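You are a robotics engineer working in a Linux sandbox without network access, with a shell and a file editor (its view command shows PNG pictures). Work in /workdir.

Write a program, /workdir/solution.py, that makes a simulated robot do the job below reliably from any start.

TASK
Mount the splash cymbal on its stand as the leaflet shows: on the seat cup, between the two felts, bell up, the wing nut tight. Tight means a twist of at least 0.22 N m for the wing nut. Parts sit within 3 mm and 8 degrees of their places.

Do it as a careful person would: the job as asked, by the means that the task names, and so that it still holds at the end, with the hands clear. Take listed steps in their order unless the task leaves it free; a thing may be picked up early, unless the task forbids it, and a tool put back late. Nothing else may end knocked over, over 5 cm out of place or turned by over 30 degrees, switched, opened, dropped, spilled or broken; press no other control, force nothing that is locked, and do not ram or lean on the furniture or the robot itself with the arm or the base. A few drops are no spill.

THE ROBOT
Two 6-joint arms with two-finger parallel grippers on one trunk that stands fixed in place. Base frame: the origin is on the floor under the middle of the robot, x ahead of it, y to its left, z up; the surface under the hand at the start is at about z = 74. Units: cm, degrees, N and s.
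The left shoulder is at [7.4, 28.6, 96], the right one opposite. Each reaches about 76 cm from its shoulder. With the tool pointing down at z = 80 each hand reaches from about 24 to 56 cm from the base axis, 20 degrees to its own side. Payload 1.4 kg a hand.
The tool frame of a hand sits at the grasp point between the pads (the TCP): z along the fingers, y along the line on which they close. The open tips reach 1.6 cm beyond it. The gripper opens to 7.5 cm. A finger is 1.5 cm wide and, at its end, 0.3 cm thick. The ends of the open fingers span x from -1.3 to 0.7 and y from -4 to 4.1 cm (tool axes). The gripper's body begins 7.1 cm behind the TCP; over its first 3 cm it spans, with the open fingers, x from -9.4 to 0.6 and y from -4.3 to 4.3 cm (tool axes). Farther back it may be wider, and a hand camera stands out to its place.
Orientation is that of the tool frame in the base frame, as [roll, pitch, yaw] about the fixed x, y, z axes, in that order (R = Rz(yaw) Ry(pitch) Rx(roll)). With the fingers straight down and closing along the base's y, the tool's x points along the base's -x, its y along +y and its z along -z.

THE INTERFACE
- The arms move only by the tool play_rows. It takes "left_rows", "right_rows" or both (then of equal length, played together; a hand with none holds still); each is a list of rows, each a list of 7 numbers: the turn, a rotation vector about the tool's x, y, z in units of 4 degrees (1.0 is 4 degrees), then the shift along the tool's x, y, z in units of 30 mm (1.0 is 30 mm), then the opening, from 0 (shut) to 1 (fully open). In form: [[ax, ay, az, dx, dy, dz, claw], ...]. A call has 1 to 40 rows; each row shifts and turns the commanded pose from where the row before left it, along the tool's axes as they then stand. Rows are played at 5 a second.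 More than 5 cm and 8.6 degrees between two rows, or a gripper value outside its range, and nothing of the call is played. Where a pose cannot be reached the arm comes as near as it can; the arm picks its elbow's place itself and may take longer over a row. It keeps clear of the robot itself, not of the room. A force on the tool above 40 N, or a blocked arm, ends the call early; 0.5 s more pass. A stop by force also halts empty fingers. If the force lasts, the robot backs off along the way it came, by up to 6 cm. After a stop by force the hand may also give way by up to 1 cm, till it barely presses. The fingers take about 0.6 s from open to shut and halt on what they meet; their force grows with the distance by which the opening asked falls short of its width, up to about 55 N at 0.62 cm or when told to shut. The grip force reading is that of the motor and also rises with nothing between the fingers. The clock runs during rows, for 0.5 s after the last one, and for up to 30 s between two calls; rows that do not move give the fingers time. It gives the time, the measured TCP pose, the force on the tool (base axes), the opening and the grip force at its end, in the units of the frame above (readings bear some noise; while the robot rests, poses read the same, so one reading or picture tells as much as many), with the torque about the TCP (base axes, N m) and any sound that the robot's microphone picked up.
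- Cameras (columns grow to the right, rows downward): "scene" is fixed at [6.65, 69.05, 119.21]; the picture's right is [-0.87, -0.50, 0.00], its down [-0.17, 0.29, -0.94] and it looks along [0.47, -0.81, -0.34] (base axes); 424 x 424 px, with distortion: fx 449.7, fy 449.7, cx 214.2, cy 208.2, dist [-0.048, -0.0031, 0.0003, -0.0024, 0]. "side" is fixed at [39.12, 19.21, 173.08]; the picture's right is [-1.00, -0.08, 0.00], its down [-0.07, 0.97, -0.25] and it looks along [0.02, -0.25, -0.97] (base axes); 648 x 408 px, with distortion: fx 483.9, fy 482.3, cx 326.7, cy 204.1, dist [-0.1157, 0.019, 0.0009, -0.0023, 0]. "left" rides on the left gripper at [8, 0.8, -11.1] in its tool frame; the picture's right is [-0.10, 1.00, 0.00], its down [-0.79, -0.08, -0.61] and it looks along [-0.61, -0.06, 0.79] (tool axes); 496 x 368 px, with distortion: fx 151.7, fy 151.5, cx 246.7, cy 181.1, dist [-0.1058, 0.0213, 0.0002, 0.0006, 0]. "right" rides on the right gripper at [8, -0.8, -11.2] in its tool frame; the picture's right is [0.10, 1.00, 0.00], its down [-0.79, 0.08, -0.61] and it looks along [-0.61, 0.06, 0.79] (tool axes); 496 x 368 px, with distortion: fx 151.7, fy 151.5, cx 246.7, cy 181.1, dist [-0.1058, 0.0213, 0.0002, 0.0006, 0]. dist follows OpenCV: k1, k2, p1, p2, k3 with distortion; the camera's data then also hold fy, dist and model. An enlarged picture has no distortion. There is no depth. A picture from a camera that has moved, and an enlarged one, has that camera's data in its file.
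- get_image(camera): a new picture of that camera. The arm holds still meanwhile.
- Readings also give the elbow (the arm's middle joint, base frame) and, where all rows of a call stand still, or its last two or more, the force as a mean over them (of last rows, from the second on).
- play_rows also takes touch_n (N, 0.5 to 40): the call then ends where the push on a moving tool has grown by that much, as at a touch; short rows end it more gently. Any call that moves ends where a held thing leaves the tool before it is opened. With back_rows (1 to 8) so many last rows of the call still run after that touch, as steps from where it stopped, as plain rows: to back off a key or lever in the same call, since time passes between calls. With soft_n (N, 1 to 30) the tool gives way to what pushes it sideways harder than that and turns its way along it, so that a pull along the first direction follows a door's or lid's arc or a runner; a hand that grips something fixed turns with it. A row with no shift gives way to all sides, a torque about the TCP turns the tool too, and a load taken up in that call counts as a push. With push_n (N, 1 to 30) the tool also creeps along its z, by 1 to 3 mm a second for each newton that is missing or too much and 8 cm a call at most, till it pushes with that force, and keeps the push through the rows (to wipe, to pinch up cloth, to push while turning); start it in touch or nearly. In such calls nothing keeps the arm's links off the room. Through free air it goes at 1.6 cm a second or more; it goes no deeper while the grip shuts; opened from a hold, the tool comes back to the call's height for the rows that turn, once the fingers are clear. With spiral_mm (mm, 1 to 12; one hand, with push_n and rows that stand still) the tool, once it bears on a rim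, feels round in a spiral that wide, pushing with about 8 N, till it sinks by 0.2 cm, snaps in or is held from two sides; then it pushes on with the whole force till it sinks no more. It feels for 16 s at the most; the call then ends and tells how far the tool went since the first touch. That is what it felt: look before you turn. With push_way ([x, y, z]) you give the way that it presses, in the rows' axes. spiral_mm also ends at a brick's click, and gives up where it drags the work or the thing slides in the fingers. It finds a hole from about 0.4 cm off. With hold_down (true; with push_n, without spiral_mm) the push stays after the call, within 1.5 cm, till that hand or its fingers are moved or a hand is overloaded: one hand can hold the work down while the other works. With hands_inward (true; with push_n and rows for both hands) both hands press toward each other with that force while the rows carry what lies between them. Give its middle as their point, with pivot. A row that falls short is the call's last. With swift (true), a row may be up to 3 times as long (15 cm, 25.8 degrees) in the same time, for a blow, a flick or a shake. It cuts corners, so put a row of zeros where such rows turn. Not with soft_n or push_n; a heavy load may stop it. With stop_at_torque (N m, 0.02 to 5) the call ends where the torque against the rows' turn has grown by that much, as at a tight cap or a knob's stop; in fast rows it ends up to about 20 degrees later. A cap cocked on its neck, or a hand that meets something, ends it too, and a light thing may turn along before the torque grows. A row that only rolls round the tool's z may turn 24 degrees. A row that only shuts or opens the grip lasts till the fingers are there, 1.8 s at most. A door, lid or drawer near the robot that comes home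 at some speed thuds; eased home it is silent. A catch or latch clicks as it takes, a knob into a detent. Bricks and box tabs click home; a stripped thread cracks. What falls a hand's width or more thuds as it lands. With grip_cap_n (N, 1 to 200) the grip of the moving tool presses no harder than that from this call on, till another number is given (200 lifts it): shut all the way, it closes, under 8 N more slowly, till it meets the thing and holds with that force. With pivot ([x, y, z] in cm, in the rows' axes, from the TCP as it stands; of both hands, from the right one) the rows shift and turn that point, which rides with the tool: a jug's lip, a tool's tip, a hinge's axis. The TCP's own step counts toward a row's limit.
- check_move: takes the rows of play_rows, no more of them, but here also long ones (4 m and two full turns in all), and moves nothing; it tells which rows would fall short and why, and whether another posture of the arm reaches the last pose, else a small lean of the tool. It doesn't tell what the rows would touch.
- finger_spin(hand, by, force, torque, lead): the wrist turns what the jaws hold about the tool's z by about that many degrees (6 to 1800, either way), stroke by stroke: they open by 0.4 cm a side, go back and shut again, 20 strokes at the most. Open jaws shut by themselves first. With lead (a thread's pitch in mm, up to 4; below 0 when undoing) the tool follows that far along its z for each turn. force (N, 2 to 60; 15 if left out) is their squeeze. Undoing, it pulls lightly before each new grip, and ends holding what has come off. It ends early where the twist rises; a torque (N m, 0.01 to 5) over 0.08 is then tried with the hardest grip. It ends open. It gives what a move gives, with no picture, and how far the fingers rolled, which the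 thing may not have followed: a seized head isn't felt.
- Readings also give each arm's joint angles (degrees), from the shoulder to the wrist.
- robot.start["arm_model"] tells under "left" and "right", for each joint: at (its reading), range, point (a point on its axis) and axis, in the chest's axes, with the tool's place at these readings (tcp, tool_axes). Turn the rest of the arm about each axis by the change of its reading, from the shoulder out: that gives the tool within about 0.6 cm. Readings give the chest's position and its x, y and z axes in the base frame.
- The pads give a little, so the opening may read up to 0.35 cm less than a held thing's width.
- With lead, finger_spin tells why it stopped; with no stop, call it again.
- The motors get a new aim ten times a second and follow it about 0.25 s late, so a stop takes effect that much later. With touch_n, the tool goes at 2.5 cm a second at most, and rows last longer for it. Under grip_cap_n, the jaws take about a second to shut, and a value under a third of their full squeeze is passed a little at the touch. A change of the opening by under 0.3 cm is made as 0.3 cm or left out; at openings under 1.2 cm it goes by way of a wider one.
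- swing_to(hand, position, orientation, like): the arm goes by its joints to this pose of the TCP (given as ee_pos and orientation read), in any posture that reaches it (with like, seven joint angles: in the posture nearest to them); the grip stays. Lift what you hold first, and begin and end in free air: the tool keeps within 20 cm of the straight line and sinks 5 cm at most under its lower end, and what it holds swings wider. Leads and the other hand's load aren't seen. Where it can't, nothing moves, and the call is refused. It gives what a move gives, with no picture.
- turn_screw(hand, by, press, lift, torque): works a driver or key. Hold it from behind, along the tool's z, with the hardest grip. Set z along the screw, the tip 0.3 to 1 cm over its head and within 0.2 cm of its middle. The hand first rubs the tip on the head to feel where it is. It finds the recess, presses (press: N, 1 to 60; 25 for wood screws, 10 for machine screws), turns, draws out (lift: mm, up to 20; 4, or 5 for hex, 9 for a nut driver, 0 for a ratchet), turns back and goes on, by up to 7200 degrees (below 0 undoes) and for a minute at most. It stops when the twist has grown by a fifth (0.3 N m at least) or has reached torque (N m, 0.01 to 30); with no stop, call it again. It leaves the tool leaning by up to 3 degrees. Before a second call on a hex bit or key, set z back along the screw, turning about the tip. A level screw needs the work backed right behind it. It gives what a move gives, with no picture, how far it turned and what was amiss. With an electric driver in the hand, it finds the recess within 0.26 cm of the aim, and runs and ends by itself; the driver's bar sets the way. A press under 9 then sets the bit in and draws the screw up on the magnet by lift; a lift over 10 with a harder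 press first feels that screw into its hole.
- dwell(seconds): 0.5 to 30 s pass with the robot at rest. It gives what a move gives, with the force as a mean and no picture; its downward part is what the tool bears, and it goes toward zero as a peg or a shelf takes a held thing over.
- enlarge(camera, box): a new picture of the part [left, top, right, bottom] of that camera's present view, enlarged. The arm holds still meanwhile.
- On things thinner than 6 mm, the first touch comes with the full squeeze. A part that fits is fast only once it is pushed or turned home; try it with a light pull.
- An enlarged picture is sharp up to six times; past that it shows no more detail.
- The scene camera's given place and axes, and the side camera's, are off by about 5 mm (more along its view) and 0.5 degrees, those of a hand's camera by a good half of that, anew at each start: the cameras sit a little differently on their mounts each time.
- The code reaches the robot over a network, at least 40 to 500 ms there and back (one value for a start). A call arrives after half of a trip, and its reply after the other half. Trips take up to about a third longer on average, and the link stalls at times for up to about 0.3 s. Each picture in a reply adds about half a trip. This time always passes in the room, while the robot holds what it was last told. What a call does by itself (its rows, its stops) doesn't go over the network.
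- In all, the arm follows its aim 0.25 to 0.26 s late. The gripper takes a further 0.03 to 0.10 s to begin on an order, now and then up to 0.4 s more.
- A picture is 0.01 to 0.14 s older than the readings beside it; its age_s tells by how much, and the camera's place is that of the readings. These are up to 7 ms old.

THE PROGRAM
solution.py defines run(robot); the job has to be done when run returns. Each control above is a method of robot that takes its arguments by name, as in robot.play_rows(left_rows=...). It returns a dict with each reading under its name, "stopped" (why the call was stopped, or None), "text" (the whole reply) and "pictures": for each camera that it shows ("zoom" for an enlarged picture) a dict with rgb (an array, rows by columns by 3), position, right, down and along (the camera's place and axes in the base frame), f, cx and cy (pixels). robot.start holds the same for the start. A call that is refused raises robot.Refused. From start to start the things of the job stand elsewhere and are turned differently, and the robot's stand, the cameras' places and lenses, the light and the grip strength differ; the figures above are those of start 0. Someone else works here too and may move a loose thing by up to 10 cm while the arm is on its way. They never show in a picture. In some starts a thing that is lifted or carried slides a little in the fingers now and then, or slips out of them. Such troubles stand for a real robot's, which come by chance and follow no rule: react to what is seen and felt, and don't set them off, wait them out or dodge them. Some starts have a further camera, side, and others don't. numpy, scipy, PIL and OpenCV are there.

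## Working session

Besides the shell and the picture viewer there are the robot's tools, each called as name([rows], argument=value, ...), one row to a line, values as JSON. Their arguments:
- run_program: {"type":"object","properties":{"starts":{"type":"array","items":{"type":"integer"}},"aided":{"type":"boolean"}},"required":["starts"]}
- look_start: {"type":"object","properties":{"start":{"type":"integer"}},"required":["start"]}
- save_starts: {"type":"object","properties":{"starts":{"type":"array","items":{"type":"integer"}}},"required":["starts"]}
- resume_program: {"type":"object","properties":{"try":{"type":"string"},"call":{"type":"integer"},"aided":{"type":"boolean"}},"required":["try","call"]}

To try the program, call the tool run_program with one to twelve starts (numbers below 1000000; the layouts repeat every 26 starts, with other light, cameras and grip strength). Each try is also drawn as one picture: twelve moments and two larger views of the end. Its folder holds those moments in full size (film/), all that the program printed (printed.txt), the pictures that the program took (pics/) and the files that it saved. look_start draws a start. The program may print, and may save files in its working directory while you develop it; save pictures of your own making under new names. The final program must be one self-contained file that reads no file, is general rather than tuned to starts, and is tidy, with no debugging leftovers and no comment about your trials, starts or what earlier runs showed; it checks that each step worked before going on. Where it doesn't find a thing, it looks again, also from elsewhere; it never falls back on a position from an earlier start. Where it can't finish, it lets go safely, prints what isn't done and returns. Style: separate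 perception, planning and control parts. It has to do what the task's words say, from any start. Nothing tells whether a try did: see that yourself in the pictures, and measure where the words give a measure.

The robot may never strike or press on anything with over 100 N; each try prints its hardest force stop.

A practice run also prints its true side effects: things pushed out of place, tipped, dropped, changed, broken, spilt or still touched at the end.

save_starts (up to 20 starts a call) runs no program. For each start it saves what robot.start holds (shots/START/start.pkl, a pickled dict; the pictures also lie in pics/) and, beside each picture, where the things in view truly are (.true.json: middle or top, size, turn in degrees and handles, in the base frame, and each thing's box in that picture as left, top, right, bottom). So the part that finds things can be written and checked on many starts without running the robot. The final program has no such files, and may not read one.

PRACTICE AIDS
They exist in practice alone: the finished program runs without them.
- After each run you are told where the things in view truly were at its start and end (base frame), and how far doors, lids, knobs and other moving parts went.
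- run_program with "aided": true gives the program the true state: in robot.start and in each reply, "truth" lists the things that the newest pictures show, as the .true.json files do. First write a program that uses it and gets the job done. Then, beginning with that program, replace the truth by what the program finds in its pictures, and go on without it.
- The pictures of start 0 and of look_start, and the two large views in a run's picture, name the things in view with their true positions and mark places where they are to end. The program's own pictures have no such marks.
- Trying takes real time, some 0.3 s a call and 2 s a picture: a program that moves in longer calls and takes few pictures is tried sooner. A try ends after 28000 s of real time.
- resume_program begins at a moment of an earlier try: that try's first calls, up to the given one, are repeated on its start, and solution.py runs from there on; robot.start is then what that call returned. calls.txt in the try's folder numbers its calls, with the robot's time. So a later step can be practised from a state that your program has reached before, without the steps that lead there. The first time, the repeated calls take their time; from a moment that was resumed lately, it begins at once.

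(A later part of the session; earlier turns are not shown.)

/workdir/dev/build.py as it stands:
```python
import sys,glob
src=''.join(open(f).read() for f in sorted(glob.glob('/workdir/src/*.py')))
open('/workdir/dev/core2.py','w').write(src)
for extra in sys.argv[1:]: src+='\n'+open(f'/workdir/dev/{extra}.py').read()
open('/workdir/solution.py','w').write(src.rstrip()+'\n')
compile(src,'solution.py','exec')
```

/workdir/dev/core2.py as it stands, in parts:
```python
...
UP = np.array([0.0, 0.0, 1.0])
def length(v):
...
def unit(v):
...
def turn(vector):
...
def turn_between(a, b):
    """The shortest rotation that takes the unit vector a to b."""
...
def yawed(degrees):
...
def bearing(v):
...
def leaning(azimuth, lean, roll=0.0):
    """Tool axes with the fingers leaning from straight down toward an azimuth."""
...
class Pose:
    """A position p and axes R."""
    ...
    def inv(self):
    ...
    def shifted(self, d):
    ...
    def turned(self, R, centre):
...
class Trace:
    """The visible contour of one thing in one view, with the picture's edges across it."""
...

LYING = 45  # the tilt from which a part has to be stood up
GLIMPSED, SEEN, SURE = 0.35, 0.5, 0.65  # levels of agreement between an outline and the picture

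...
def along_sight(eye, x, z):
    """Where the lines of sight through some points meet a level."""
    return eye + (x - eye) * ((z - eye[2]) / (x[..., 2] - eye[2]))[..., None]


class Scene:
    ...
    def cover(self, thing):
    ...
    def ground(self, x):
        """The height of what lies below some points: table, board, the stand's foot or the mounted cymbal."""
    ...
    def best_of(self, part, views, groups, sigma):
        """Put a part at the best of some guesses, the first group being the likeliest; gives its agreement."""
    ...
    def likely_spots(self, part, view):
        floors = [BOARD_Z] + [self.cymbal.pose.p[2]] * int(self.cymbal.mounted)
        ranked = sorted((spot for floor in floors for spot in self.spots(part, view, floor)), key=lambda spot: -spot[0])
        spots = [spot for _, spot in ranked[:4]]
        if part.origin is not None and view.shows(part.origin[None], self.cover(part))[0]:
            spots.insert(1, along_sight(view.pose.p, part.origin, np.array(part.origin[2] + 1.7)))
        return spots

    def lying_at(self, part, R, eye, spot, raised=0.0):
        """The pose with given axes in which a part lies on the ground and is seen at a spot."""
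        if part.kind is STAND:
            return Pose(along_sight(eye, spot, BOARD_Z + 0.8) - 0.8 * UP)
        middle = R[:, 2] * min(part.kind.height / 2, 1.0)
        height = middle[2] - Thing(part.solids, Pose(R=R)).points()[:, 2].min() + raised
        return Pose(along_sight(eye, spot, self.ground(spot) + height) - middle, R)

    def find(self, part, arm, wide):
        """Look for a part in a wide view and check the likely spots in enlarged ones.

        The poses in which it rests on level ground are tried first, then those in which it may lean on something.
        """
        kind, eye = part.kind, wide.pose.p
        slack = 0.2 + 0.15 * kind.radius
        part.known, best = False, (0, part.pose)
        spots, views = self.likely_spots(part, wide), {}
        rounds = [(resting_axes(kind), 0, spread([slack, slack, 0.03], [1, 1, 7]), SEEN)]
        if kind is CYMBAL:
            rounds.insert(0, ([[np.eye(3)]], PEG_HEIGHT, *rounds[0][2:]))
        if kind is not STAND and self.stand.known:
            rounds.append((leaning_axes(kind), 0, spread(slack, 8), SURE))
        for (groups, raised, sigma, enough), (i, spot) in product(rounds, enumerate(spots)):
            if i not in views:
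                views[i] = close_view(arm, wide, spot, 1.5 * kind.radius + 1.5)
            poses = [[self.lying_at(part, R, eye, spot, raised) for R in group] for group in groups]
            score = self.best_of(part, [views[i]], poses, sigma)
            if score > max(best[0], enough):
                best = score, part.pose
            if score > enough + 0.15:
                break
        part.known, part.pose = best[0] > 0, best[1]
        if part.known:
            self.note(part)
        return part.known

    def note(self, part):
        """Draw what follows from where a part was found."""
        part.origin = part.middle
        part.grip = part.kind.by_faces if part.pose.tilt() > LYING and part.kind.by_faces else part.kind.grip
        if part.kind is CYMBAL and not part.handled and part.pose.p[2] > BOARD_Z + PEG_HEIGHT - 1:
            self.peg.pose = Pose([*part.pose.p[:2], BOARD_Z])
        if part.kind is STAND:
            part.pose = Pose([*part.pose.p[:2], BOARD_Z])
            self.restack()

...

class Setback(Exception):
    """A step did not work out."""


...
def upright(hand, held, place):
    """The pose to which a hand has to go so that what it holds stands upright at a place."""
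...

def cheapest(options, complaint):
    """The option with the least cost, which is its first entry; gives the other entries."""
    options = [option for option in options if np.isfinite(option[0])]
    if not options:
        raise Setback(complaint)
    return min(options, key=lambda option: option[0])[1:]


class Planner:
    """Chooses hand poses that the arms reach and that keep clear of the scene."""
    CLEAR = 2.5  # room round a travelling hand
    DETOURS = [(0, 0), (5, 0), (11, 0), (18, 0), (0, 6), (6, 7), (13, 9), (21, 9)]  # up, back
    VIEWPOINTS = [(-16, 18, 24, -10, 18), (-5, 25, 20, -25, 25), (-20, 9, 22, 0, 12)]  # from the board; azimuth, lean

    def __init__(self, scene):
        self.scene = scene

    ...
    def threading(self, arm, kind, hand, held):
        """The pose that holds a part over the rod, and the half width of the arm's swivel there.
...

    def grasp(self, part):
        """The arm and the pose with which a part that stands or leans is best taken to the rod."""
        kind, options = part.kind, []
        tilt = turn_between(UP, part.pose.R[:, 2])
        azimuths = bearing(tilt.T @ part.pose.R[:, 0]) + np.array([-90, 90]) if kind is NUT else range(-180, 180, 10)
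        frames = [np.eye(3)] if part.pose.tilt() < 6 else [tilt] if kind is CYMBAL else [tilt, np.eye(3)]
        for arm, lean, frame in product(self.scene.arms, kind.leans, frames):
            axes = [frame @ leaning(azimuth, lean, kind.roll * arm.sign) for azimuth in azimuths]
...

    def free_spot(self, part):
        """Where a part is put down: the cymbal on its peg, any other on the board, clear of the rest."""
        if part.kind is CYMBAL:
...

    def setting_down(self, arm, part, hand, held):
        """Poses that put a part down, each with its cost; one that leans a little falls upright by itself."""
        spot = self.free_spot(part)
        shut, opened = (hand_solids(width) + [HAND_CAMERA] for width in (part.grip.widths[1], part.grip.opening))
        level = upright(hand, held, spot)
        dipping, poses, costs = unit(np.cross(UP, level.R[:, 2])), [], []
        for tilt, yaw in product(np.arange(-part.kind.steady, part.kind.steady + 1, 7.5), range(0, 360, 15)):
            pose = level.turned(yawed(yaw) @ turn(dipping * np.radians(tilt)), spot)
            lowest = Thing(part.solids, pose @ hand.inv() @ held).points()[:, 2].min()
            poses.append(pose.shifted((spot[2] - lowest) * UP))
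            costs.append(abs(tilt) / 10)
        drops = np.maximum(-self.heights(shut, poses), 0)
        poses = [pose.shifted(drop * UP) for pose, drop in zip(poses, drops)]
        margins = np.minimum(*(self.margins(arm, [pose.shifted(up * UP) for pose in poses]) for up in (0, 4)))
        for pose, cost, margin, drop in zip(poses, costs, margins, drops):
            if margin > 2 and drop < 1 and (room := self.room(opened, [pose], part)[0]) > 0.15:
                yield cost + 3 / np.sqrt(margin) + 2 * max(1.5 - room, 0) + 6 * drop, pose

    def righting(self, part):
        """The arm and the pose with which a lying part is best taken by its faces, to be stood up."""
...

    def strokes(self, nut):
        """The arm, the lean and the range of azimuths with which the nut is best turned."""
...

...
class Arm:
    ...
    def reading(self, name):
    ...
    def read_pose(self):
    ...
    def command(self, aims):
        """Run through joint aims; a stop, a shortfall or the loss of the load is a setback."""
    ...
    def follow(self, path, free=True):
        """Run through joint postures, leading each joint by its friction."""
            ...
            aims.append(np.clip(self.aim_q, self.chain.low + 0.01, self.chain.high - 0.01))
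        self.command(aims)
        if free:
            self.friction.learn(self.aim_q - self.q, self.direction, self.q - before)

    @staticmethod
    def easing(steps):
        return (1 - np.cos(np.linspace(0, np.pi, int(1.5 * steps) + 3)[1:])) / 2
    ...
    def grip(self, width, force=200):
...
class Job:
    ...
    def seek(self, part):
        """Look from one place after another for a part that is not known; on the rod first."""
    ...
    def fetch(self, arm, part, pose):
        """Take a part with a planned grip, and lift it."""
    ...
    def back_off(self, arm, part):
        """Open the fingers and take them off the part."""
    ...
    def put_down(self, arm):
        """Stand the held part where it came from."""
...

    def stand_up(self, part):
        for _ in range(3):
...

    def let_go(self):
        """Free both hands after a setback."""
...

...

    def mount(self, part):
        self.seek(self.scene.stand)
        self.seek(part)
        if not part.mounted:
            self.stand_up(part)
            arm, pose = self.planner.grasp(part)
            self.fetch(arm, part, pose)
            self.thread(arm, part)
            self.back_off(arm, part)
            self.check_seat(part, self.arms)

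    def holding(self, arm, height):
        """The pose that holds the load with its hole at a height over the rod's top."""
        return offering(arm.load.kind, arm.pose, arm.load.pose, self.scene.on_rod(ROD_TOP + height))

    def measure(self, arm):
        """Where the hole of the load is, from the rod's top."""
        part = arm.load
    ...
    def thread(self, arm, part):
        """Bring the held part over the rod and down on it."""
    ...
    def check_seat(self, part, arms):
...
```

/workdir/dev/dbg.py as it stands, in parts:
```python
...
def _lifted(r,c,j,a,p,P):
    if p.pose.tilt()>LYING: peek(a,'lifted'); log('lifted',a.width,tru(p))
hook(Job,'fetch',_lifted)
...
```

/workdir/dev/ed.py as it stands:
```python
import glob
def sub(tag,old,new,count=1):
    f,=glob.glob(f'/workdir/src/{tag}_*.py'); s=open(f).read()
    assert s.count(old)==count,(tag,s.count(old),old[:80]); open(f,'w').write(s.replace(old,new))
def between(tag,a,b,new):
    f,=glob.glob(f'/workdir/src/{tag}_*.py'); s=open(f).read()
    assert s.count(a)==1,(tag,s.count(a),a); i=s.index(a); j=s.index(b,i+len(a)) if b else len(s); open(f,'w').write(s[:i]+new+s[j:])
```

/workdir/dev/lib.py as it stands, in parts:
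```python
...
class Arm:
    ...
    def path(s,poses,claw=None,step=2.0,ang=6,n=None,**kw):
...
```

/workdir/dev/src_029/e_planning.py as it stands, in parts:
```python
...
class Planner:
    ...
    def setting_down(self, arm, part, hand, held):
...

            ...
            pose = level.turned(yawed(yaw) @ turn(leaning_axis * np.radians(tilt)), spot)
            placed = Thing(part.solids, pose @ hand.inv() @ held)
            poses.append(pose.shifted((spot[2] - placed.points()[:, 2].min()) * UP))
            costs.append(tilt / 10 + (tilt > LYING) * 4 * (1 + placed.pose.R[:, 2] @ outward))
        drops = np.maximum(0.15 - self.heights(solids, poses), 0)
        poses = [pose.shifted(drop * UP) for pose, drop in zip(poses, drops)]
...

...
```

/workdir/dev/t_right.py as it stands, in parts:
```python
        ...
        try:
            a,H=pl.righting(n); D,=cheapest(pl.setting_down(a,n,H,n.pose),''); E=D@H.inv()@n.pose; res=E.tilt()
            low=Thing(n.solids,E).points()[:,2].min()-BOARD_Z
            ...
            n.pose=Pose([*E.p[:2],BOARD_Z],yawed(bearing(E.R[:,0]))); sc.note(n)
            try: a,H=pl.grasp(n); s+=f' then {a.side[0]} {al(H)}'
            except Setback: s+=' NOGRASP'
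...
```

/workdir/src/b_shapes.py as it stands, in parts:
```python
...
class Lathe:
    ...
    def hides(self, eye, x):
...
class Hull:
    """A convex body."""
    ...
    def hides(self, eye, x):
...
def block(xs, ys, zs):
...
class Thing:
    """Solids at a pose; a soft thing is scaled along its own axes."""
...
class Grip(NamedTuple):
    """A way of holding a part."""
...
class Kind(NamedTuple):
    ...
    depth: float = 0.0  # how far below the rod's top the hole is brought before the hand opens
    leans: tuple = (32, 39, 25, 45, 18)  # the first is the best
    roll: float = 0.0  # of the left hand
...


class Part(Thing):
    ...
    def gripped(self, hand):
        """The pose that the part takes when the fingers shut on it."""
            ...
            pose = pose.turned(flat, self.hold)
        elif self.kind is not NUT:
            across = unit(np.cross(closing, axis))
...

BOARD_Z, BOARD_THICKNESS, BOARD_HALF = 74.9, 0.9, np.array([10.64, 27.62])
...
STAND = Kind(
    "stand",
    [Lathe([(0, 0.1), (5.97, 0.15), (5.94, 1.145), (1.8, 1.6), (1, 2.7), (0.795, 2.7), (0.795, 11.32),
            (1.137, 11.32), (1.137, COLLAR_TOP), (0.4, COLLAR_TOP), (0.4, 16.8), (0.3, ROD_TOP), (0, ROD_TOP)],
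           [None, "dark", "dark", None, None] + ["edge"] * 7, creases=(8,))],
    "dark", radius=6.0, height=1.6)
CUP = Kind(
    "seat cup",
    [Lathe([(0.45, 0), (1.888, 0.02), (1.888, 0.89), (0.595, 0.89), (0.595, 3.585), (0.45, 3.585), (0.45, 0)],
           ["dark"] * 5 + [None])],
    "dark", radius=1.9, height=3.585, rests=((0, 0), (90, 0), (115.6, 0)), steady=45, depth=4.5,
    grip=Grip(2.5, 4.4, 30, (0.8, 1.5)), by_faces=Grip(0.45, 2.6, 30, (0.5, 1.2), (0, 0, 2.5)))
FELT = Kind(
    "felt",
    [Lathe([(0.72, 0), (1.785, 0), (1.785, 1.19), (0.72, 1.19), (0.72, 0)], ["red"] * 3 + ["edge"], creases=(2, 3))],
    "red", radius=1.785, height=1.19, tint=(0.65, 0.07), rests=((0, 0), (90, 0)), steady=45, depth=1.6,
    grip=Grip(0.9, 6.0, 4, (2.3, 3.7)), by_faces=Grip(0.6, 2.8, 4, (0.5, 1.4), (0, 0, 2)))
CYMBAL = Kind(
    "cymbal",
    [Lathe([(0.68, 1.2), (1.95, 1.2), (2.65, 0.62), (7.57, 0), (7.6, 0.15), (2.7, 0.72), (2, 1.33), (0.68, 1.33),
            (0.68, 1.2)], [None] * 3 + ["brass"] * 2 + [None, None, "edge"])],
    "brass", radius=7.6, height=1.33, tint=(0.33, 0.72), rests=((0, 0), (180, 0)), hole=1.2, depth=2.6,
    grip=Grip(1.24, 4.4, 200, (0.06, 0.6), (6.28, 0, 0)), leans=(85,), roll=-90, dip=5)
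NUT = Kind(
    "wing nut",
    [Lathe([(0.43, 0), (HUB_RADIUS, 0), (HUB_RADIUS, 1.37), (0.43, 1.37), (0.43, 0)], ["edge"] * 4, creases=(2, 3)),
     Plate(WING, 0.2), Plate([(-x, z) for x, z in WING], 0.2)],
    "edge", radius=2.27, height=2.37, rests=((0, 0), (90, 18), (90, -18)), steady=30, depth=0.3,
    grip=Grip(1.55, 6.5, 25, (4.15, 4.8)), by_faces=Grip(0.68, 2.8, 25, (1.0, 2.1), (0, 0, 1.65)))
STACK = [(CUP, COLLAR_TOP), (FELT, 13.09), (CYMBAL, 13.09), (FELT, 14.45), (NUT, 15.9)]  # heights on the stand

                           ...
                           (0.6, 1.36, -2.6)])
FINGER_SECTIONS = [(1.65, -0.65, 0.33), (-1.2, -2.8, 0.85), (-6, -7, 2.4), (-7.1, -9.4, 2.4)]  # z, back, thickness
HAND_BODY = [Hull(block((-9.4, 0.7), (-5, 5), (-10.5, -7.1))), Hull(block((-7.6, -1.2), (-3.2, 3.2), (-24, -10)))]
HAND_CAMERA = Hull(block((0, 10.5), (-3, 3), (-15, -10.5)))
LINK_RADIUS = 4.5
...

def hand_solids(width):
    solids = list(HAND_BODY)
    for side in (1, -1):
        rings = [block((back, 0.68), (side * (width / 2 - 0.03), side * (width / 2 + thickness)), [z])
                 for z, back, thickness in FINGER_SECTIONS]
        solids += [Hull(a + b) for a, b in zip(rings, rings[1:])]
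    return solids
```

```bash
cd /workdir; grep -h "gauge wing nut" runs/031*/log.txt runs/030*/log.txt | head -3; cat > /tmp/e.py <<'EOF'
import sys; sys.path.insert(0,'dev')
from ed import *
sub('b','[(1.65, -0.65, 0.33), (-1.2, -2.8, 0.85), (-6, -7, 2.4), (-7.1, -9.4, 2.4)]','[(1.65, -0.65, 0.33), (-6, -8.6, 2.4), (-7.1, -9.6, 2.4)]')
between('b','def hand_solids(width):',None,'''def hand_solids(width):
    fingers = [[point for z, back, thickness in FINGER_SECTIONS
                for point in block((back, 0.68), side * (width / 2 + np.array([-0.03, thickness])), [z])]
               for side in (1, -1)]
    return HAND_BODY + [Hull(finger) for finger in fingers]
''')
sub('b','HAND_CAMERA = Hull(block((0, 10.5), (-3, 3), (-15, -10.5)))','HAND_CAMERA = Hull(block((0, 9.3), (-3, 3), (-15, -10.2)) + block([10.8], (-3, 3), (-15, -12)))')
sub('b','''rests=((0, 0), (90, 18), (90, -18)), steady=30''','''rests=((0, 0), (90, 18), (90, -18), (125, 0)), steady=30''')
sub('b','''STACK = [''','''ANYHOW = Grip(0.65, 6.2, 10, (0.3, 5), (0, 0, 1.6))  # for taking a small part out of an awkward place
STACK = [''')
sub('b','elif self.kind is not NUT:','elif self.grip in (CUP.grip, FELT.grip):')
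sub('b','leans: tuple = (32, 39, 25, 45, 18)','leans: tuple = (32, 39, 25, 45, 18, 50)')
sub('d','''        part.grip = part.kind.by_faces if part.pose.tilt() > LYING and part.kind.by_faces else part.kind.grip
''','')
sub('d','''LYING = 45  # the tilt from which a part has to be stood up
''','')
between('d','    def lying_at(','    def find(','''    def lying_at(self, part, R, eye, spot, raised=0.0):
        """The pose with given axes in which a part is seen at a spot and touches the ground."""
        if part.kind is STAND:
            return Pose(along_sight(eye, spot, BOARD_Z + 0.8) - 0.8 * UP)
        places = along_sight(eye, spot, spot[2] + np.arange(2.5, -6, -0.07)[:, None]) - R[:, 2] * min(
            part.kind.height / 2, 1.0)
        points = places[:, None] + Thing(part.solids, Pose(R=R)).points()
        return Pose(places[((points[..., 2] - self.ground(points)).min(1) < raised + 0.04).argmax()], R)

    def exposure(self, part, view):
        """The share of a part's outline that no other thing hides."""
        return len(Trace(view, part, self.cover(part)).x) / max(len(Trace(view, part).x), 1)

''')
sub('d','''    return eye + (x - eye) * ((z - eye[2]) / (x[..., 2] - eye[2]))[..., None]''','''    return eye + (x - eye) * (z - eye[2]) / (x[..., 2:] - eye[2])''')
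sub('d','np.array(part.origin[2] + 1.7)','part.origin[2] + 0.7')
sub('d','''            score = self.best_of(part, [views[i]], poses, sigma)
            if score > max(best[0], enough):
                best = score, part.pose
            if score > enough + 0.15:
                break''','''            lead = self.best_of(part, [views[i]], poses, sigma) * min(self.exposure(part, views[i]) / 0.7, 1) - enough
            if lead > best[0]:
                best = lead, part.pose
            if lead > 0.15:
                break''')
between('e','def cheapest(options','class Planner','''def cheapest(options, complaint):
    """The option with the least cost, which is its first entry; gives the other entries."""
    best = min(options, key=lambda option: option[0], default=None)
    if best is None:
        raise Setback(complaint)
    return best[1:]


''')
between('e','    def grasp(self, part):','    def free_spot(','''    def taking(self, part):
        """The arm and the pose for the most useful grip that a part allows where it lies; notes that grip."""
        kind, tilt = part.kind, part.pose.tilt()
        for part.grip, plan, suitable in ((kind.grip, self.grasps, tilt < 55),
                                          (kind.by_faces, self.rightings, tilt > 30 and kind is not CYMBAL),
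                                          (ANYHOW, self.snatches, kind is not CYMBAL)):
            if options := list(plan(part)) if suitable else None:
                return cheapest(options, "")
        part.grip, part.known = kind.grip, False
        raise Setback(f"the {kind.name} cannot be gripped")

    def grasps(self, part):
        """Ways to take a part that stands or leans to the rod: cost, arm and pose."""
        kind, tilt = part.kind, turn_between(UP, part.pose.R[:, 2])
        azimuths = bearing(tilt.T @ part.pose.R[:, 0]) + np.array([-90, 90]) if kind is NUT else range(-180, 180, 10)
        frames = [np.eye(3)] if part.pose.tilt() < 6 else [tilt] if kind is CYMBAL else [tilt, np.eye(3)]
        for arm, lean, frame in product(self.scene.arms, kind.leans, frames):
            axes = [frame @ leaning(azimuth, lean, kind.roll * arm.sign) for azimuth in azimuths]
            for cost, pose in sorted(self.grips(arm, part, axes), key=lambda grip: grip[0])[:2 * len(frames) - 1]:
                over_rod, half = self.threading(arm, kind, pose, part.gripped(pose))
                narrow = max((60 if kind is NUT else 25) - half, 0) / 10
                if half >= 0:
                    yield cost + narrow + abs(180 - over_rod.tilt() - kind.leans[0]) / 15, arm, pose

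    def rightings(self, part):
        """Ways to take a lying part by its faces and stand it up."""
        _, flank, axis = part.pose.R.T
        down = -flank * np.sign(flank[2]) if part.kind is NUT else unit(axis * axis[2] - UP)
        leans = np.radians(range(-20, 21, 10) if part.kind is NUT else range(-50, 51, 10))
        for arm, closing in product(self.scene.arms, (axis, -axis)):
            axes = [turn(axis * lean) @ np.c_[np.cross(closing, down), closing, down] for lean in leans]
            grips = [(cost + length(pose.R[:, 2] - down), pose) for cost, pose in self.grips(arm, part, axes)]
            for cost, pose in sorted(grips, key=lambda grip: grip[0])[:1]:
                yield from ((cost + ending, arm, pose) for ending, _ in self.setting_down(arm, part, pose, part.pose))

    def snatches(self, part):
        """Ways to take a part anyhow."""
        axes = [leaning(azimuth, lean) for azimuth, lean in product(range(-180, 180, 10), (10, 30, 42, 49))]
        return [(cost, arm, pose) for arm in self.scene.arms for cost, pose in self.grips(arm, part, axes)]

''')
between('e','    def setting_down(','        drops = ','''    def setting_down(self, arm, part, hand, held):
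        """Poses that put a part down, each with its cost.

        One that leans a little falls upright by itself; if need be, it is put down as it is held.
        """
        spot = self.free_spot(part)
        shut, opened = (hand_solids(width) + [HAND_CAMERA] for width in (part.grip.widths[1], part.grip.opening))
        level = upright(hand, held, spot)
        dipping = unit(np.cross(UP, level.R[:, 2]))
        ways = [(abs(tilt) / 10, level.turned(turn(dipping * np.radians(tilt)), spot))
                for tilt in np.arange(-part.kind.steady, part.kind.steady + 1, 7.5)]
        poses, costs = [], []
        for (cost, pose), yaw in product([*ways, (12, hand.shifted(spot - held.p))], range(0, 360, 15)):
            pose = pose.turned(yawed(yaw), spot)
            lowest = Thing(part.solids, pose @ hand.inv() @ held).points()[:, 2].min()
            poses.append(pose.shifted((spot[2] - lowest) * UP))
            costs.append(cost)
''')
between('e','    def righting(self, part):','    def strokes(','')
sub('f','''        self.command(aims)
        if free:
            self.friction.learn''','''        self.command(aims)
        if free and length(self.reading("wrist_force")) > 8 and length(self.chain.poses(last)[0].p - self.read_pose().p) > 0.8:
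            self.follow(np.linspace(self.q, before, 6)[1:], free=False)
            raise Setback(f"the {self.side} hand met something")
        if free:
            self.friction.learn''')
between('g','    def stand_up(self, part):','    def let_go(','')
between('g','    def mount(self, part):','    def holding(','''    def mount(self, part):
        """Put a part on the rod; one that lies awkwardly is first stood up in the open."""
        for _ in range(4):
            self.seek(self.scene.stand)
            self.seek(part)
            if part.mounted:
                return
            arm, pose = self.planner.taking(part)
            self.fetch(arm, part, pose)
            if part.grip is part.kind.grip:
                self.thread(arm, part)
                self.back_off(arm, part)
                return self.check_seat(part, self.arms)
            self.put_down(arm)
        raise Setback(f"the {part.kind.name} does not stay upright")

''')
EOF
python3 /tmp/e.py; sed -i 's/if p.pose.tilt()>LYING: peek/if p.grip is not p.kind.grip: peek/' dev/dbg.py; sed -i 's/pl.grasp(/pl.taking(/; s/pl.righting(/pl.taking(/' dev/t_plan.py dev/t_right.py; python3 dev/build.py dbg x_short x_drop; python3 dev/t_plan.py 0 5 | cut -c1-150; python3 dev/t_right.py "[(0,4,3)]"
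```

```text
#500 gauge wing nut True 0.42 rod 0.86 hole [ 0.29 -0.18 -2.29] t11.1 y-71 d [ 0.27 -0.19 -2.29] | truth [47.3, -3.3, 89.6] y12.0 t7 tint [0.37 0.15] [0.23 0.09]
#529 gauge wing nut False 0.31 rod 0.91 hole [-0.    0.01  0.  ] t0.0 y4 d [0. 0. 0.] | truth [44.2, -5.9, 75.8] y-17.0 t90 tint [0.36 0.22] [0.41 0.07]
#458 gauge wing nut False 0.32 rod 0.91 hole [ 0.01 -0.    0.  ] t0.0 y-176 d [0. 0. 0.] | truth [46.9, -4.9, 75.8] y-139.0 t90 tint [0.47 0.17] [0.46 0.06]
start 0 [45.  -3.  74.9] [array([26.8, 22.4]), array([25.3, 22.4])] 6
   seat cup  right az 20 lean 32 m 36 room 2.5 1.0s -> az 35 lean 32 70.0 [1 c0.0 0.0s][1 c0.0 0.1s][2 c0.0 0.1s][0 c0.0 0.0s] gap 6.9
   felt      right az 20 lean 32 m 28 room 1.5 0.9s -> az 35 lean 32 75.0 [0 c0.0 0.0s][3 c0.0 0.1s][2 c0.0 0.1s][0 c0.0 0.0s] gap 6.9
   cymbal    left az -60 lean 85 m 14 room 4.0 0.1s -> az -70 lean 85 35.0 [1 c0.0 0.0s][1 c0.0 0.1s][3 c0.0 0.1s][0 c0.0 0.0s] gap 5.5
   felt      right az 10 lean 32 m 32 room 4.9 0.8s -> az 35 lean 32 75.0 [1 c0.0 0.1s][1 c0.0 0.0s][2 c0.0 0.1s][0 c0.0 0.0s] gap 6.9
   wing nut  right az 25 lean 32 m 36 room 5.1 0.4s -> az 83 lean 32 72.5 [0 c0.0 0.0s][3 c0.0 0.1s][2 c0.0 0.1s][0 c0.0 0.0s] gap 7.7
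   strokes right [33, np.float64(-10.0), np.float64(90.0)] [1 c0.0 0.1s] [2 c0.0 0.1s]
start 5 [40.   7.  74.9] [array([27.5, 22.4]), array([30.9, 22.4])] 6
   seat cup  right az 40 lean 32 m 36 room 3.8 1.1s -> az 48 lean 32 62.5 [1 c0.0 0.0s][1 c0.0 0.0s][2 c0.0 0.1s][0 c0.0 0.0s] gap 5.5
   felt      right az 30 lean 32 m 29 room 2.2 1.1s -> az 48 lean 32 67.5 [0 c0.0 0.0s][3 c0.0 0.1s][2 c0.0 0.1s][0 c0.0 0.0s] gap 5.5
   cymbal    left az -50 lean 85 m 10 room 4.1 0.1s -> az -78 lean 85 22.5 [1 c0.0 0.0s][1 c0.0 0.1s][3 c0.0 0.2s][0 c0.0 0.0s] gap 5.6
   felt      right az 30 lean 32 m 34 room 4.4 1.1s -> az 47 lean 32 67.5 [1 c0.0 0.1s][1 c0.0 0.0s][2 c0.0 0.1s][0 c0.0 0.0s] gap 5.5
   wing nut  right az 25 lean 32 m 32 room 5.2 0.6s -> az 97 lean 32 62.5 [0 c0.0 0.0s][3 c0.0 0.1s][2 c0.0 0.1s][0 c0.0 0.0s] gap 8.5
   strokes left [33, np.float64(-77.5), np.float64(22.5)] [1 c0.0 0.1s] [2 c0.0 0.1s]
start 0 wing nut [ 40.  -24.   75.9]
    -90:r a90 l35>a-15 l60 r30 d0.1 m[26.1 22.4] then r az -15 lean 32
    -66:r a114 l35>a-21 l60 r30 d0.1 m[20.1 26.7] then r az -21 lean 32
    -42:r a106 l40>a-22 l60 r30 d0.2 m[22.5 27.5] then r az -39 lean 32
    -18:r a130 l40>a47 l60 r30 d0.2 m[17.6 31.4] then r az 30 lean 32
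    6:r a30 l30>a15 l30 r125 d0.0 m[37.3 37.8] then r az -9 lean 32
    30:r a-10 l30>a5 l30 r125 d0.0 m[37.4 37.7] then r az 45 lean 32
    54:r a-109 l36>a59 l60 r30 d0.2 m[15.5 30.5] then r az 68 lean 32
    78:r a-102 l35>a48 l60 r30 d0.1 m[18.2 32.6] then r az 48 lean 32
    102:r a-78 l35>a57 l60 r30 d0.1 m[24.  31.3] then r az 57 lean 32
    126:r a-22 l40>a61 l60 r30 d0.2 m[36.2 29.8] then r az 78 lean 32
    150:r a-13 l36>a50 l60 r30 d0.2 m[33.4 34.4] then r az 59 lean 32
    174:r a-6 l35>a54 l60 r30 d0.1 m[29.5 32.7] then r az 54 lean 32
    -162:r a18 l35>a48 l60 r30 d0.1 m[21.5 32.6] then r az 48 lean 32
    -138:r a42 l35>a-18 l60 r30 d0.1 m[37.9 24.5] then r az -18 lean 32
    -114:r a66 l35>a-9 l60 r30 d0.1 m[32.3 14.8] then r az -9 lean 32 0.7s
```

```bash
cd /workdir; cat > /tmp/e.py <<'EOF'
import sys; sys.path.insert(0,'dev')
from ed import *
sub('e','''One that leans a little falls upright by itself; if need be, it is put down as it is held.''','''One that leans a little falls upright by itself. One that cannot be stood up at once
        is laid with its top toward the robot, from where it can.''')
sub('e','''            lowest = Thing(part.solids, pose @ hand.inv() @ held).points()[:, 2].min()
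            poses.append(pose.shifted((spot[2] - lowest) * UP))
            costs.append(cost)
''','''            placed = Thing(part.solids, pose @ hand.inv() @ held)
            poses.append(pose.shifted((spot[2] - placed.points()[:, 2].min()) * UP))
            costs.append(cost + (placed.pose.tilt() > LYING) * 4 * placed.pose.R[:, 2] @ outward)
''')
sub('e','''        dipping = unit(np.cross(UP, level.R[:, 2]))
''','''        dipping, outward = unit(np.cross(UP, level.R[:, 2])), unit((spot - arm.chain.points[0]) * [1, 1, 0])
''')
sub('e','(12, hand.shifted','(15, hand.shifted')
sub('e','self.grasps, tilt < 55)','self.grasps, tilt < LYING)')
sub('e','''class Setback(Exception):''','''LYING = 55  # the tilt from which a part has to be stood up


class Setback(Exception):''')
EOF
python3 /tmp/e.py; echo "DROPS={0:1,1:2,3:2,4:5}; SEED=1" > dev/x_cfg.py; python3 dev/build.py dbg x_short x_cfg x_drop; python3 dev/t_right.py "[(0,4,3)]" | sed -n 5,8p
```

```text
    -18:r a130 l40>a47 l60 r30 d0.2 m[17.6 31.4] then r az 30 lean 32
    6:r a30 l30>a-90 l30 r125 d0.0 m[37.3  7.7] then r az 66 lean 32
    30:r a-10 l30>a110 l30 r125 d0.0 m[37.4  7.6] then r az -30 lean 32
    54:r a-109 l36>a59 l60 r30 d0.2 m[15.5 30.5] then r az 68 lean 32
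```

run_program(starts=[1,9,11,6], aided=true)

```text
start 1: the program ran to its end; ended at 2074 s after 1459 calls; force stops 0; side effects: none; picture: runs/032_start1/film.png
truly, at the start (base frame, cm): seat cup middle [45.5, -15.5, 76.7], turned -90.0 degrees; cymbal felt middle [55.1, -17.3, 75.5], turned 28.0 degrees; splash cymbal middle [50.0, 15.0, 80.4], turned -90.0 degrees; cymbal felt middle [54.0, -24.0, 75.5], turned -90.0 degrees; wing nut middle [45.0, -24.0, 76.1], turned -65.0 degrees; cymbal stand middle [50.0, -3.0, 83.3], turned -90.0 degrees; grey parts board middle [50.0, -3.0, 77.8], turned -90.0 degrees
truly, at the end (base frame, cm): seat cup middle [50.1, -3.0, 88.9], turned -83.0 degrees; cymbal felt middle [50.0, -3.1, 88.6], turned -97.0 degrees; splash cymbal middle [50.1, -3.1, 88.7], turned -67.0 degrees; cymbal felt middle [50.1, -3.0, 90.0], turned -120.0 degrees; wing nut middle [54.1, -16.1, 76.1], turned 78.0 degrees; address label middle [46.3, 64.0, 81.5], turned -90.0 degrees; label feeder middle [50.6, 64.0, 77.7], turned -90.0 degrees
.63 -3.05 95.97] w 4.41 from [ 46.21 -15.67  76.67] stand [50.58 -3.04] now [50.0, -3.0, 88.9] yaw-84.0 tilt0
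   !! 49 ['heard: thud']
> DROP felt r 4.5 from [51.94 -7.22 96.09]
Setback: test drop.
> lost felt at [51.94 -7.22 96.09] w 6.0 from [ 55.93 -17.33  75.53] stand [50.55 -3.1 ] now [51.4, -7.3, 77.0] yaw19.0 tilt10 [54.0, -24.0, 75.5] yaw-90.0 tilt0
   !! 76 ['heard: thud']
> DROP felt r 7.8 from [53.8  -9.91 95.08]
Setback: test drop.
> lost felt at [53.8  -9.91 95.08] w 6.0 from [52.02 -7.33 76.99] stand [50.56 -3.1 ] now [53.2, -10.1, 75.5] yaw-32.0 tilt0 [54.0, -24.0, 75.5] yaw-90.0 tilt0
> DROP felt r 5.6 from [53.41 -8.35 95.68]
Setback: test drop.
> lost felt at [53.41 -8.35 95.68] w 5.97 from [ 54.9  -24.07  75.53] stand [50.56 -3.06] now [50.0, -3.0, 88.6] yaw-98.0 tilt0 [52.8, -8.4, 88.9] yaw-74.0 tilt7
> DROP felt r 1.8 from [50.35 -4.89 94.77]
Setback: test drop.
> lost felt at [50.35 -4.89 94.77] w 5.97 from [52.98 -8.92 89.31] stand [50.54 -3.14] now [50.0, -3.0, 88.6] yaw-98.0 tilt0 [50.1, -5.4, 89.8] yaw-81.0 tilt21
   !! 349 ['heard: thud']
> DROP wing nut r 3.7 from [48.74 -6.51 96.04]
Setback: test drop.
> lost wing nut at [48.74 -6.51 96.04] w 6.5 from [ 45.83 -24.22  76.07] stand [50.52 -3.19] now [49.9, -13.6, 76.1] yaw-90.0 tilt0
Setback: the wing nut does not stay upright.
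Setback: the wing nut does not stay upright.
Setback: the wing nut does not stay upright.
Setback: the wing nut does not stay upright.
> DROP wing nut r 5.6 from [48.65 -8.49 95.37]
Setback: test drop.
> lost wing nut at [48.65 -8.49 95.37] w 6.5 from [ 50.56 -17.25  76.06] stand [50.54 -3.16] now [47.5, -9.6, 89.4] yaw-15.0 tilt7
   !! 880 ['heard: thud']
> DROP wing nut r 4.9 from [49.26 -8.11 95.86]
Setback: test drop.
> lost wing nut at [49.26 -8.11 95.86] w 6.5 from [47.78 -9.33 89.79] stand [50.53 -3.18] now [34.9, -10.7, 75.2] yaw-22.0 tilt180
Setback: the grip missed the wing nut.
Setback: the wing nut is not where it was.
> DROP wing nut r 3.6 from [52.23 -6.58 96.32]
Setback: test drop.
> lost wing nut at [52.23 -6.58 96.32] w 6.47 from [ 43.28 -15.05  76.07] stand [50.6  -3.16] now [52.1, -7.1, 89.7] yaw132.0 tilt7
Setback: the wing nut does not stay upright.
Setback: the wing nut does not stay upright.
Setback: the wing nut does not stay upright.
Setback: the wing nut does not stay upright.
Setback: the wing nut does not stay upright.
Stopped: the wing nut does not stay upright.
Not done: the wing nut is not mounted, the wing nut is not tight.

start 9: the program ran to its end; ended at 990 s after 610 calls; force stops 0; side effects: none; picture: runs/032_start9/film.png
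truly, at the start (base frame, cm): seat cup middle [45.5, -10.5, 76.7], turned -90.0 degrees; cymbal felt middle [55.0, -10.5, 75.5], turned -90.0 degrees; splash cymbal middle [50.0, 20.0, 80.4], turned -90.0 degrees; cymbal felt middle [52.2, -18.7, 75.5], turned -63.0 degrees; wing nut middle [45.0, -19.0, 76.1], turned -65.0 degrees; cymbal stand middle [50.0, 2.0, 83.3], turned -90.0 degrees; grey parts board middle [50.0, 2.0, 77.8], turned -90.0 degrees
truly, at the end (base frame, cm): seat cup middle [50.0, 2.1, 88.9], turned -86.0 degrees; cymbal felt middle [50.0, 2.0, 88.6], turned 31.0 degrees; splash cymbal middle [50.0, 2.0, 88.7], turned -92.0 degrees; cymbal felt middle [50.0, 2.2, 90.0], turned 22.0 degrees; wing nut middle [48.4, -4.6, 75.9], turned 54.0 degrees; address label middle [46.3, 69.0, 81.5], turned -90.0 degrees
   !! 25 ['heard: thud']
> DROP seat cup r 1.6 from [50.77  0.97 96.41]
Setback: test drop.
> lost seat cup at [50.77  0.97 96.41] w 4.42 from [ 46.28 -10.14  76.66] stand [50.43  2.51] now [50.4, -12.4, 76.7] yaw-132.0 tilt0
   !! 112 ['heard: thud']
> DROP felt r 5.0 from [50.96 -2.86 95.28]
Setback: test drop.
> lost felt at [50.96 -2.86 95.28] w 5.99 from [55.82 -9.88 75.53] stand [50.4  2.4] now [50.7, -7.3, 75.5] yaw75.0 tilt180 [52.2, -18.7, 75.5] yaw-63.0 tilt0
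   !! 138 ['heard: thud']
> DROP felt r 6.5 from [52.48 -3.61 95.68]
Setback: test drop.
> lost felt at [52.48 -3.61 95.68] w 5.94 from [51.22 -6.9  75.53] stand [50.37  2.4 ] now [54.0, -8.3, 75.5] yaw21.0 tilt0 [52.2, -18.7, 75.5] yaw-63.0 tilt0
> DROP felt r 1.0 from [50.01  1.34 95.27]
Setback: test drop.
> lost felt at [50.01  1.34 95.27] w 5.99 from [ 53.14 -18.19  75.51] stand [50.39  2.44] now [50.1, 2.0, 88.6] yaw31.0 tilt0 [49.3, -4.7, 88.9] yaw15.0 tilt173
Setback: the felt is not where it was.
> DROP felt r 6.2 from [52.32 -3.68 95.81]
Setback: test drop.
> lost felt at [52.32 -3.68 95.81] w 5.99 from [49.77 -4.34 88.99] stand [50.38  2.4 ] now [50.1, 2.0, 88.6] yaw31.0 tilt0 [51.9, -4.3, 88.9] yaw22.0 tilt173
   !! 404 ['heard: thud']
> DROP wing nut r 2.1 from [49.17  0.27 94.83]
Setback: test drop.
> lost wing nut at [49.17  0.27 94.83] w 6.47 from [ 45.95 -18.65  76.07] stand [50.35  2.34] now [43.8, -5.2, 75.8] yaw-15.0 tilt90
   !! 485 ['stopped in row 1 (right hand): the held thing left the tool']
Setback: the wing nut does not stay upright.
> DROP wing nut r 2.3 from [50.13 -0.03 96.23]
Setback: test drop.
> lost wing nut at [50.13 -0.03 96.23] w 6.5 from [ 47.16 -12.64  76.04] stand [50.39  2.37] now [48.4, -4.6, 75.9] yaw54.0 tilt82
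Setback: the wing nut cannot be gripped.
Setback: the wing nut cannot be gripped.
Setback: the wing nut cannot be gripped.
Setback: the wing nut cannot be gripped.
Setback: the wing nut cannot be gripped.
Stopped: the wing nut cannot be gripped.
Not done: the wing nut is not mounted, the wing nut is not tight.

start 11: the program ran to its end; ended at 1280 s after 1002 calls; force stops 0; side effects: none; picture: runs/032_start11/film.png
truly, at the start (base frame, cm): seat cup middle [44.3, -19.3, 76.7], turned -155.0 degrees; cymbal felt middle [55.0, -20.5, 75.5], turned -90.0 degrees; splash cymbal middle [50.0, 10.0, 80.4], turned -90.0 degrees; cymbal felt middle [54.0, -29.0, 75.5], turned -90.0 degrees; wing nut middle [45.0, -29.0, 76.1], turned -65.0 degrees; cymbal stand middle [50.0, -8.0, 83.3], turned -90.0 degrees; grey parts board middle [50.0, -8.0, 77.8], turned -90.0 degrees
truly, at the end (base frame, cm): seat cup middle [50.0, -8.0, 88.9], turned 160.0 degrees; cymbal felt middle [50.0, -8.0, 88.6], turned 164.0 degrees; splash cymbal middle [50.0, -8.0, 88.7], turned -75.0 degrees; cymbal felt middle [50.0, -8.1, 90.0], turned 180.0 degrees; wing nut middle [54.1, -21.2, 76.1], turned -112.0 degrees; address label middle [46.3, 59.0, 81.5], turned -90.0 degrees; label feeder middle [50.6, 59.0, 77.7], turned -90.0 degrees; cymbal stand middle [50.0, -8.0, 83.3], turned -90.0 degrees; grey parts board middle [50.0, -8.0, 77.8], turned -90.0 degrees
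   !! 26 ['heard: thud']
> DROP seat cup r 3.1 from [ 49.82 -10.34  96.63]
Setback: test drop.
> lost seat cup at [ 49.82 -10.34  96.63] w 4.43 from [ 44.76 -19.03  76.71] stand [50.45 -7.64] now [48.9, -15.6, 77.2] yaw-168.0 tilt23
   !! 109 ['heard: thud']
> DROP felt r 7.6 from [ 45.9  -14.35  94.76]
Setback: test drop.
> lost felt at [ 45.9  -14.35  94.76] w 6.0 from [ 55.64 -20.18  75.54] stand [50.43 -7.83] now [45.5, -14.6, 75.5] yaw-76.0 tilt0 [54.0, -29.0, 75.5] yaw-90.0 tilt0
   !! 135 ['heard: thud']
> DROP felt r 1.7 from [50.7  -9.2  95.38]
Setback: test drop.
> lost felt at [50.7  -9.2  95.38] w 6.0 from [ 45.88 -14.42  75.54] stand [50.41 -7.8 ] now [51.2, -16.2, 75.5] yaw-124.0 tilt0 [54.0, -29.0, 75.5] yaw-90.0 tilt0
> DROP felt r 4.5 from [ 50.02 -12.41  96.09]
Setback: test drop.
> lost felt at [ 50.02 -12.41  96.09] w 6.0 from [ 54.67 -28.77  75.53] stand [50.42 -7.77] now [50.1, -8.0, 88.6] yaw171.0 tilt0 [49.9, -12.7, 89.1] yaw-65.0 tilt7
> DROP felt r 4.9 from [ 50.65 -12.72  94.58]
Setback: test drop.
> lost felt at [ 50.65 -12.72  94.58] w 6.0 from [ 49.76 -11.97  89.59] stand [50.38 -7.83] now [50.0, -7.9, 88.6] yaw171.0 tilt0 [50.0, -13.2, 89.1] yaw-108.0 tilt7
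> DROP wing nut r 1.4 from [49.69 -9.18 95.75]
Setback: test drop.
> lost wing nut at [49.69 -9.18 95.75] w 6.49 from [ 45.56 -28.81  76.08] stand [50.37 -7.84] now [49.4, -9.4, 91.8] yaw-16.0 tilt0
   !! 417 ['heard: thud']
> DROP wing nut r 6.1 from [ 46.59 -12.67  95.76]
Setback: test drop.
> lost wing nut at [ 46.59 -12.67  95.76] w 6.48 from [ 45.56 -28.81  76.08] stand [50.34 -7.84] now [35.5, -18.6, 74.9] yaw-122.0 tilt90
> DROP wing nut r 2.1 from [51.13 -9.77 96.5 ]
Setback: test drop.
> lost wing nut at [51.13 -9.77 96.5 ] w 6.48 from [ 43.82 -19.91  76.06] stand [50.35 -7.82] now [50.7, -13.4, 89.3] yaw-168.0 tilt132
Setback: the wing nut does not stay upright.
Setback: the wing nut does not stay upright.
Setback: the wing nut does not stay upright.
Setback: the wing nut does not stay upright.
Setback: the wing nut does not stay upright.
Stopped: the wing nut does not stay upright.
Not done: the wing nut is not mounted, the wing nut is not tight.

start 6: the program ran to its end; ended at 711 s after 579 calls; force stops 0; side effects: splash nut is still touched; picture: runs/032_start6/film.png
truly, at the start (base frame, cm): seat cup middle [37.0, -6.3, 76.7], turned -19.0 degrees; cymbal felt middle [45.0, -5.5, 75.5], turned -90.0 degrees; splash cymbal middle [40.0, 25.0, 80.4], turned -90.0 degrees; cymbal felt middle [42.6, -15.4, 75.5], turned 73.0 degrees; wing nut middle [35.0, -14.0, 76.1], turned -65.0 degrees; cymbal stand middle [40.0, 7.0, 83.3], turned -90.0 degrees; grey parts board middle [40.0, 7.0, 77.8], turned -90.0 degrees
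truly, at the end (base frame, cm): seat cup middle [40.0, 7.0, 88.9], turned -97.0 degrees; cymbal felt middle [40.0, 7.0, 88.6], turned 8.0 degrees; splash cymbal middle [40.0, 7.1, 88.7], turned -115.0 degrees; cymbal felt middle [40.0, 7.0, 90.0], turned -152.0 degrees; wing nut middle [33.2, -15.8, 79.2], turned 73.0 degrees; cymbal stand middle [40.0, 7.0, 83.3], turned -90.0 degrees; grey parts board middle [40.0, 7.0, 77.8], turned -90.0 degrees; leaflet middle [73.0, -0.6, 87.3], turned -91.0 degrees
w [31.2, -10.3, 75.8] yaw110.0 tilt90
   !! 507 ['heard: thud']
> DROP wing nut r 5.8 from [38.99  1.81 96.6 ]
Setback: test drop.
> lost wing nut at [38.99  1.81 96.6 ] w 6.47 from [ 33.64 -10.18  76.04] stand [40.41  7.4 ] now [32.5, -15.1, 75.8] yaw-15.0 tilt90
   !! 538 ["right hand out of reach, approached as far as the arm can: row 2 (row 2: the arm would meet the robot's body; short by 0.5 cm and 0.0 degrees)"]
Setback: a pose was out of reach.
   !! 542 ["right hand out of reach, approached as far as the arm can: row 3 (row 3: the arm would meet the robot's body; short by 1.0 cm and 0.0 degrees)"]
Setback: a pose was out of reach.
   !! 546 ["right hand out of reach, approached as far as the arm can: row 3 (row 3: the arm would meet the robot's body; short by 0.9 cm and 0.0 degrees)"]
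Setback: a pose was out of reach.
   !! 550 ["right hand out of reach, approached as far as the arm can: row 3 (row 3: the arm would meet the robot's body; short by 1.1 cm and 0.0 degrees)"]
Setback: a pose was out of reach.
   !! 554 ["right hand out of reach, approached as far as the arm can: row 2 (row 2: the arm would meet the robot's body; short by 0.5 cm and 0.0 degrees)"]
Setback: a pose was out of reach.
Stopped: a pose was out of reach.
   !! 558 ["right hand out of reach, approached as far as the arm can: row 3 (row 3: the arm would meet the robot's body; short by 0.8 cm and 0.0 degrees)"]
Setback: a pose was out of reach.
   !! 562 ["right hand out of reach, approached as far as the arm can: row 2 (row 2: the arm would meet the robot's body; short by 0.5 cm and 0.0 degrees)"]
Setback: a pose was out of reach.
   !! 566 ["right hand out of reach, approached as far as the arm can: row 2 (row 2: the arm would meet the robot's body; short by 0.4 cm and 0.0 degrees)"]
Setback: a pose was out of reach.
   !! 570 ["right hand out of reach, approached as far as the arm can: row 3 (row 3: the arm would meet the robot's body; short by 1.1 cm and 0.0 degrees)"]
Setback: a pose was out of reach.
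   !! 574 ["right hand out of reach, approached as far as the arm can: row 3 (row 3: the arm would meet the robot's body; short by 0.5 cm and 0.0 degrees)"]
Setback: a pose was out of reach.
   !! 578 ["right hand out of reach, approached as far as the arm can: row 3 (row 3: the arm would meet the robot's body; short by 0.7 cm and 0.0 degrees)"]
Setback: a pose was out of reach.
Stopped: a pose was out of reach.
Not done: the wing nut is not mounted, the wing nut is not tight.
```

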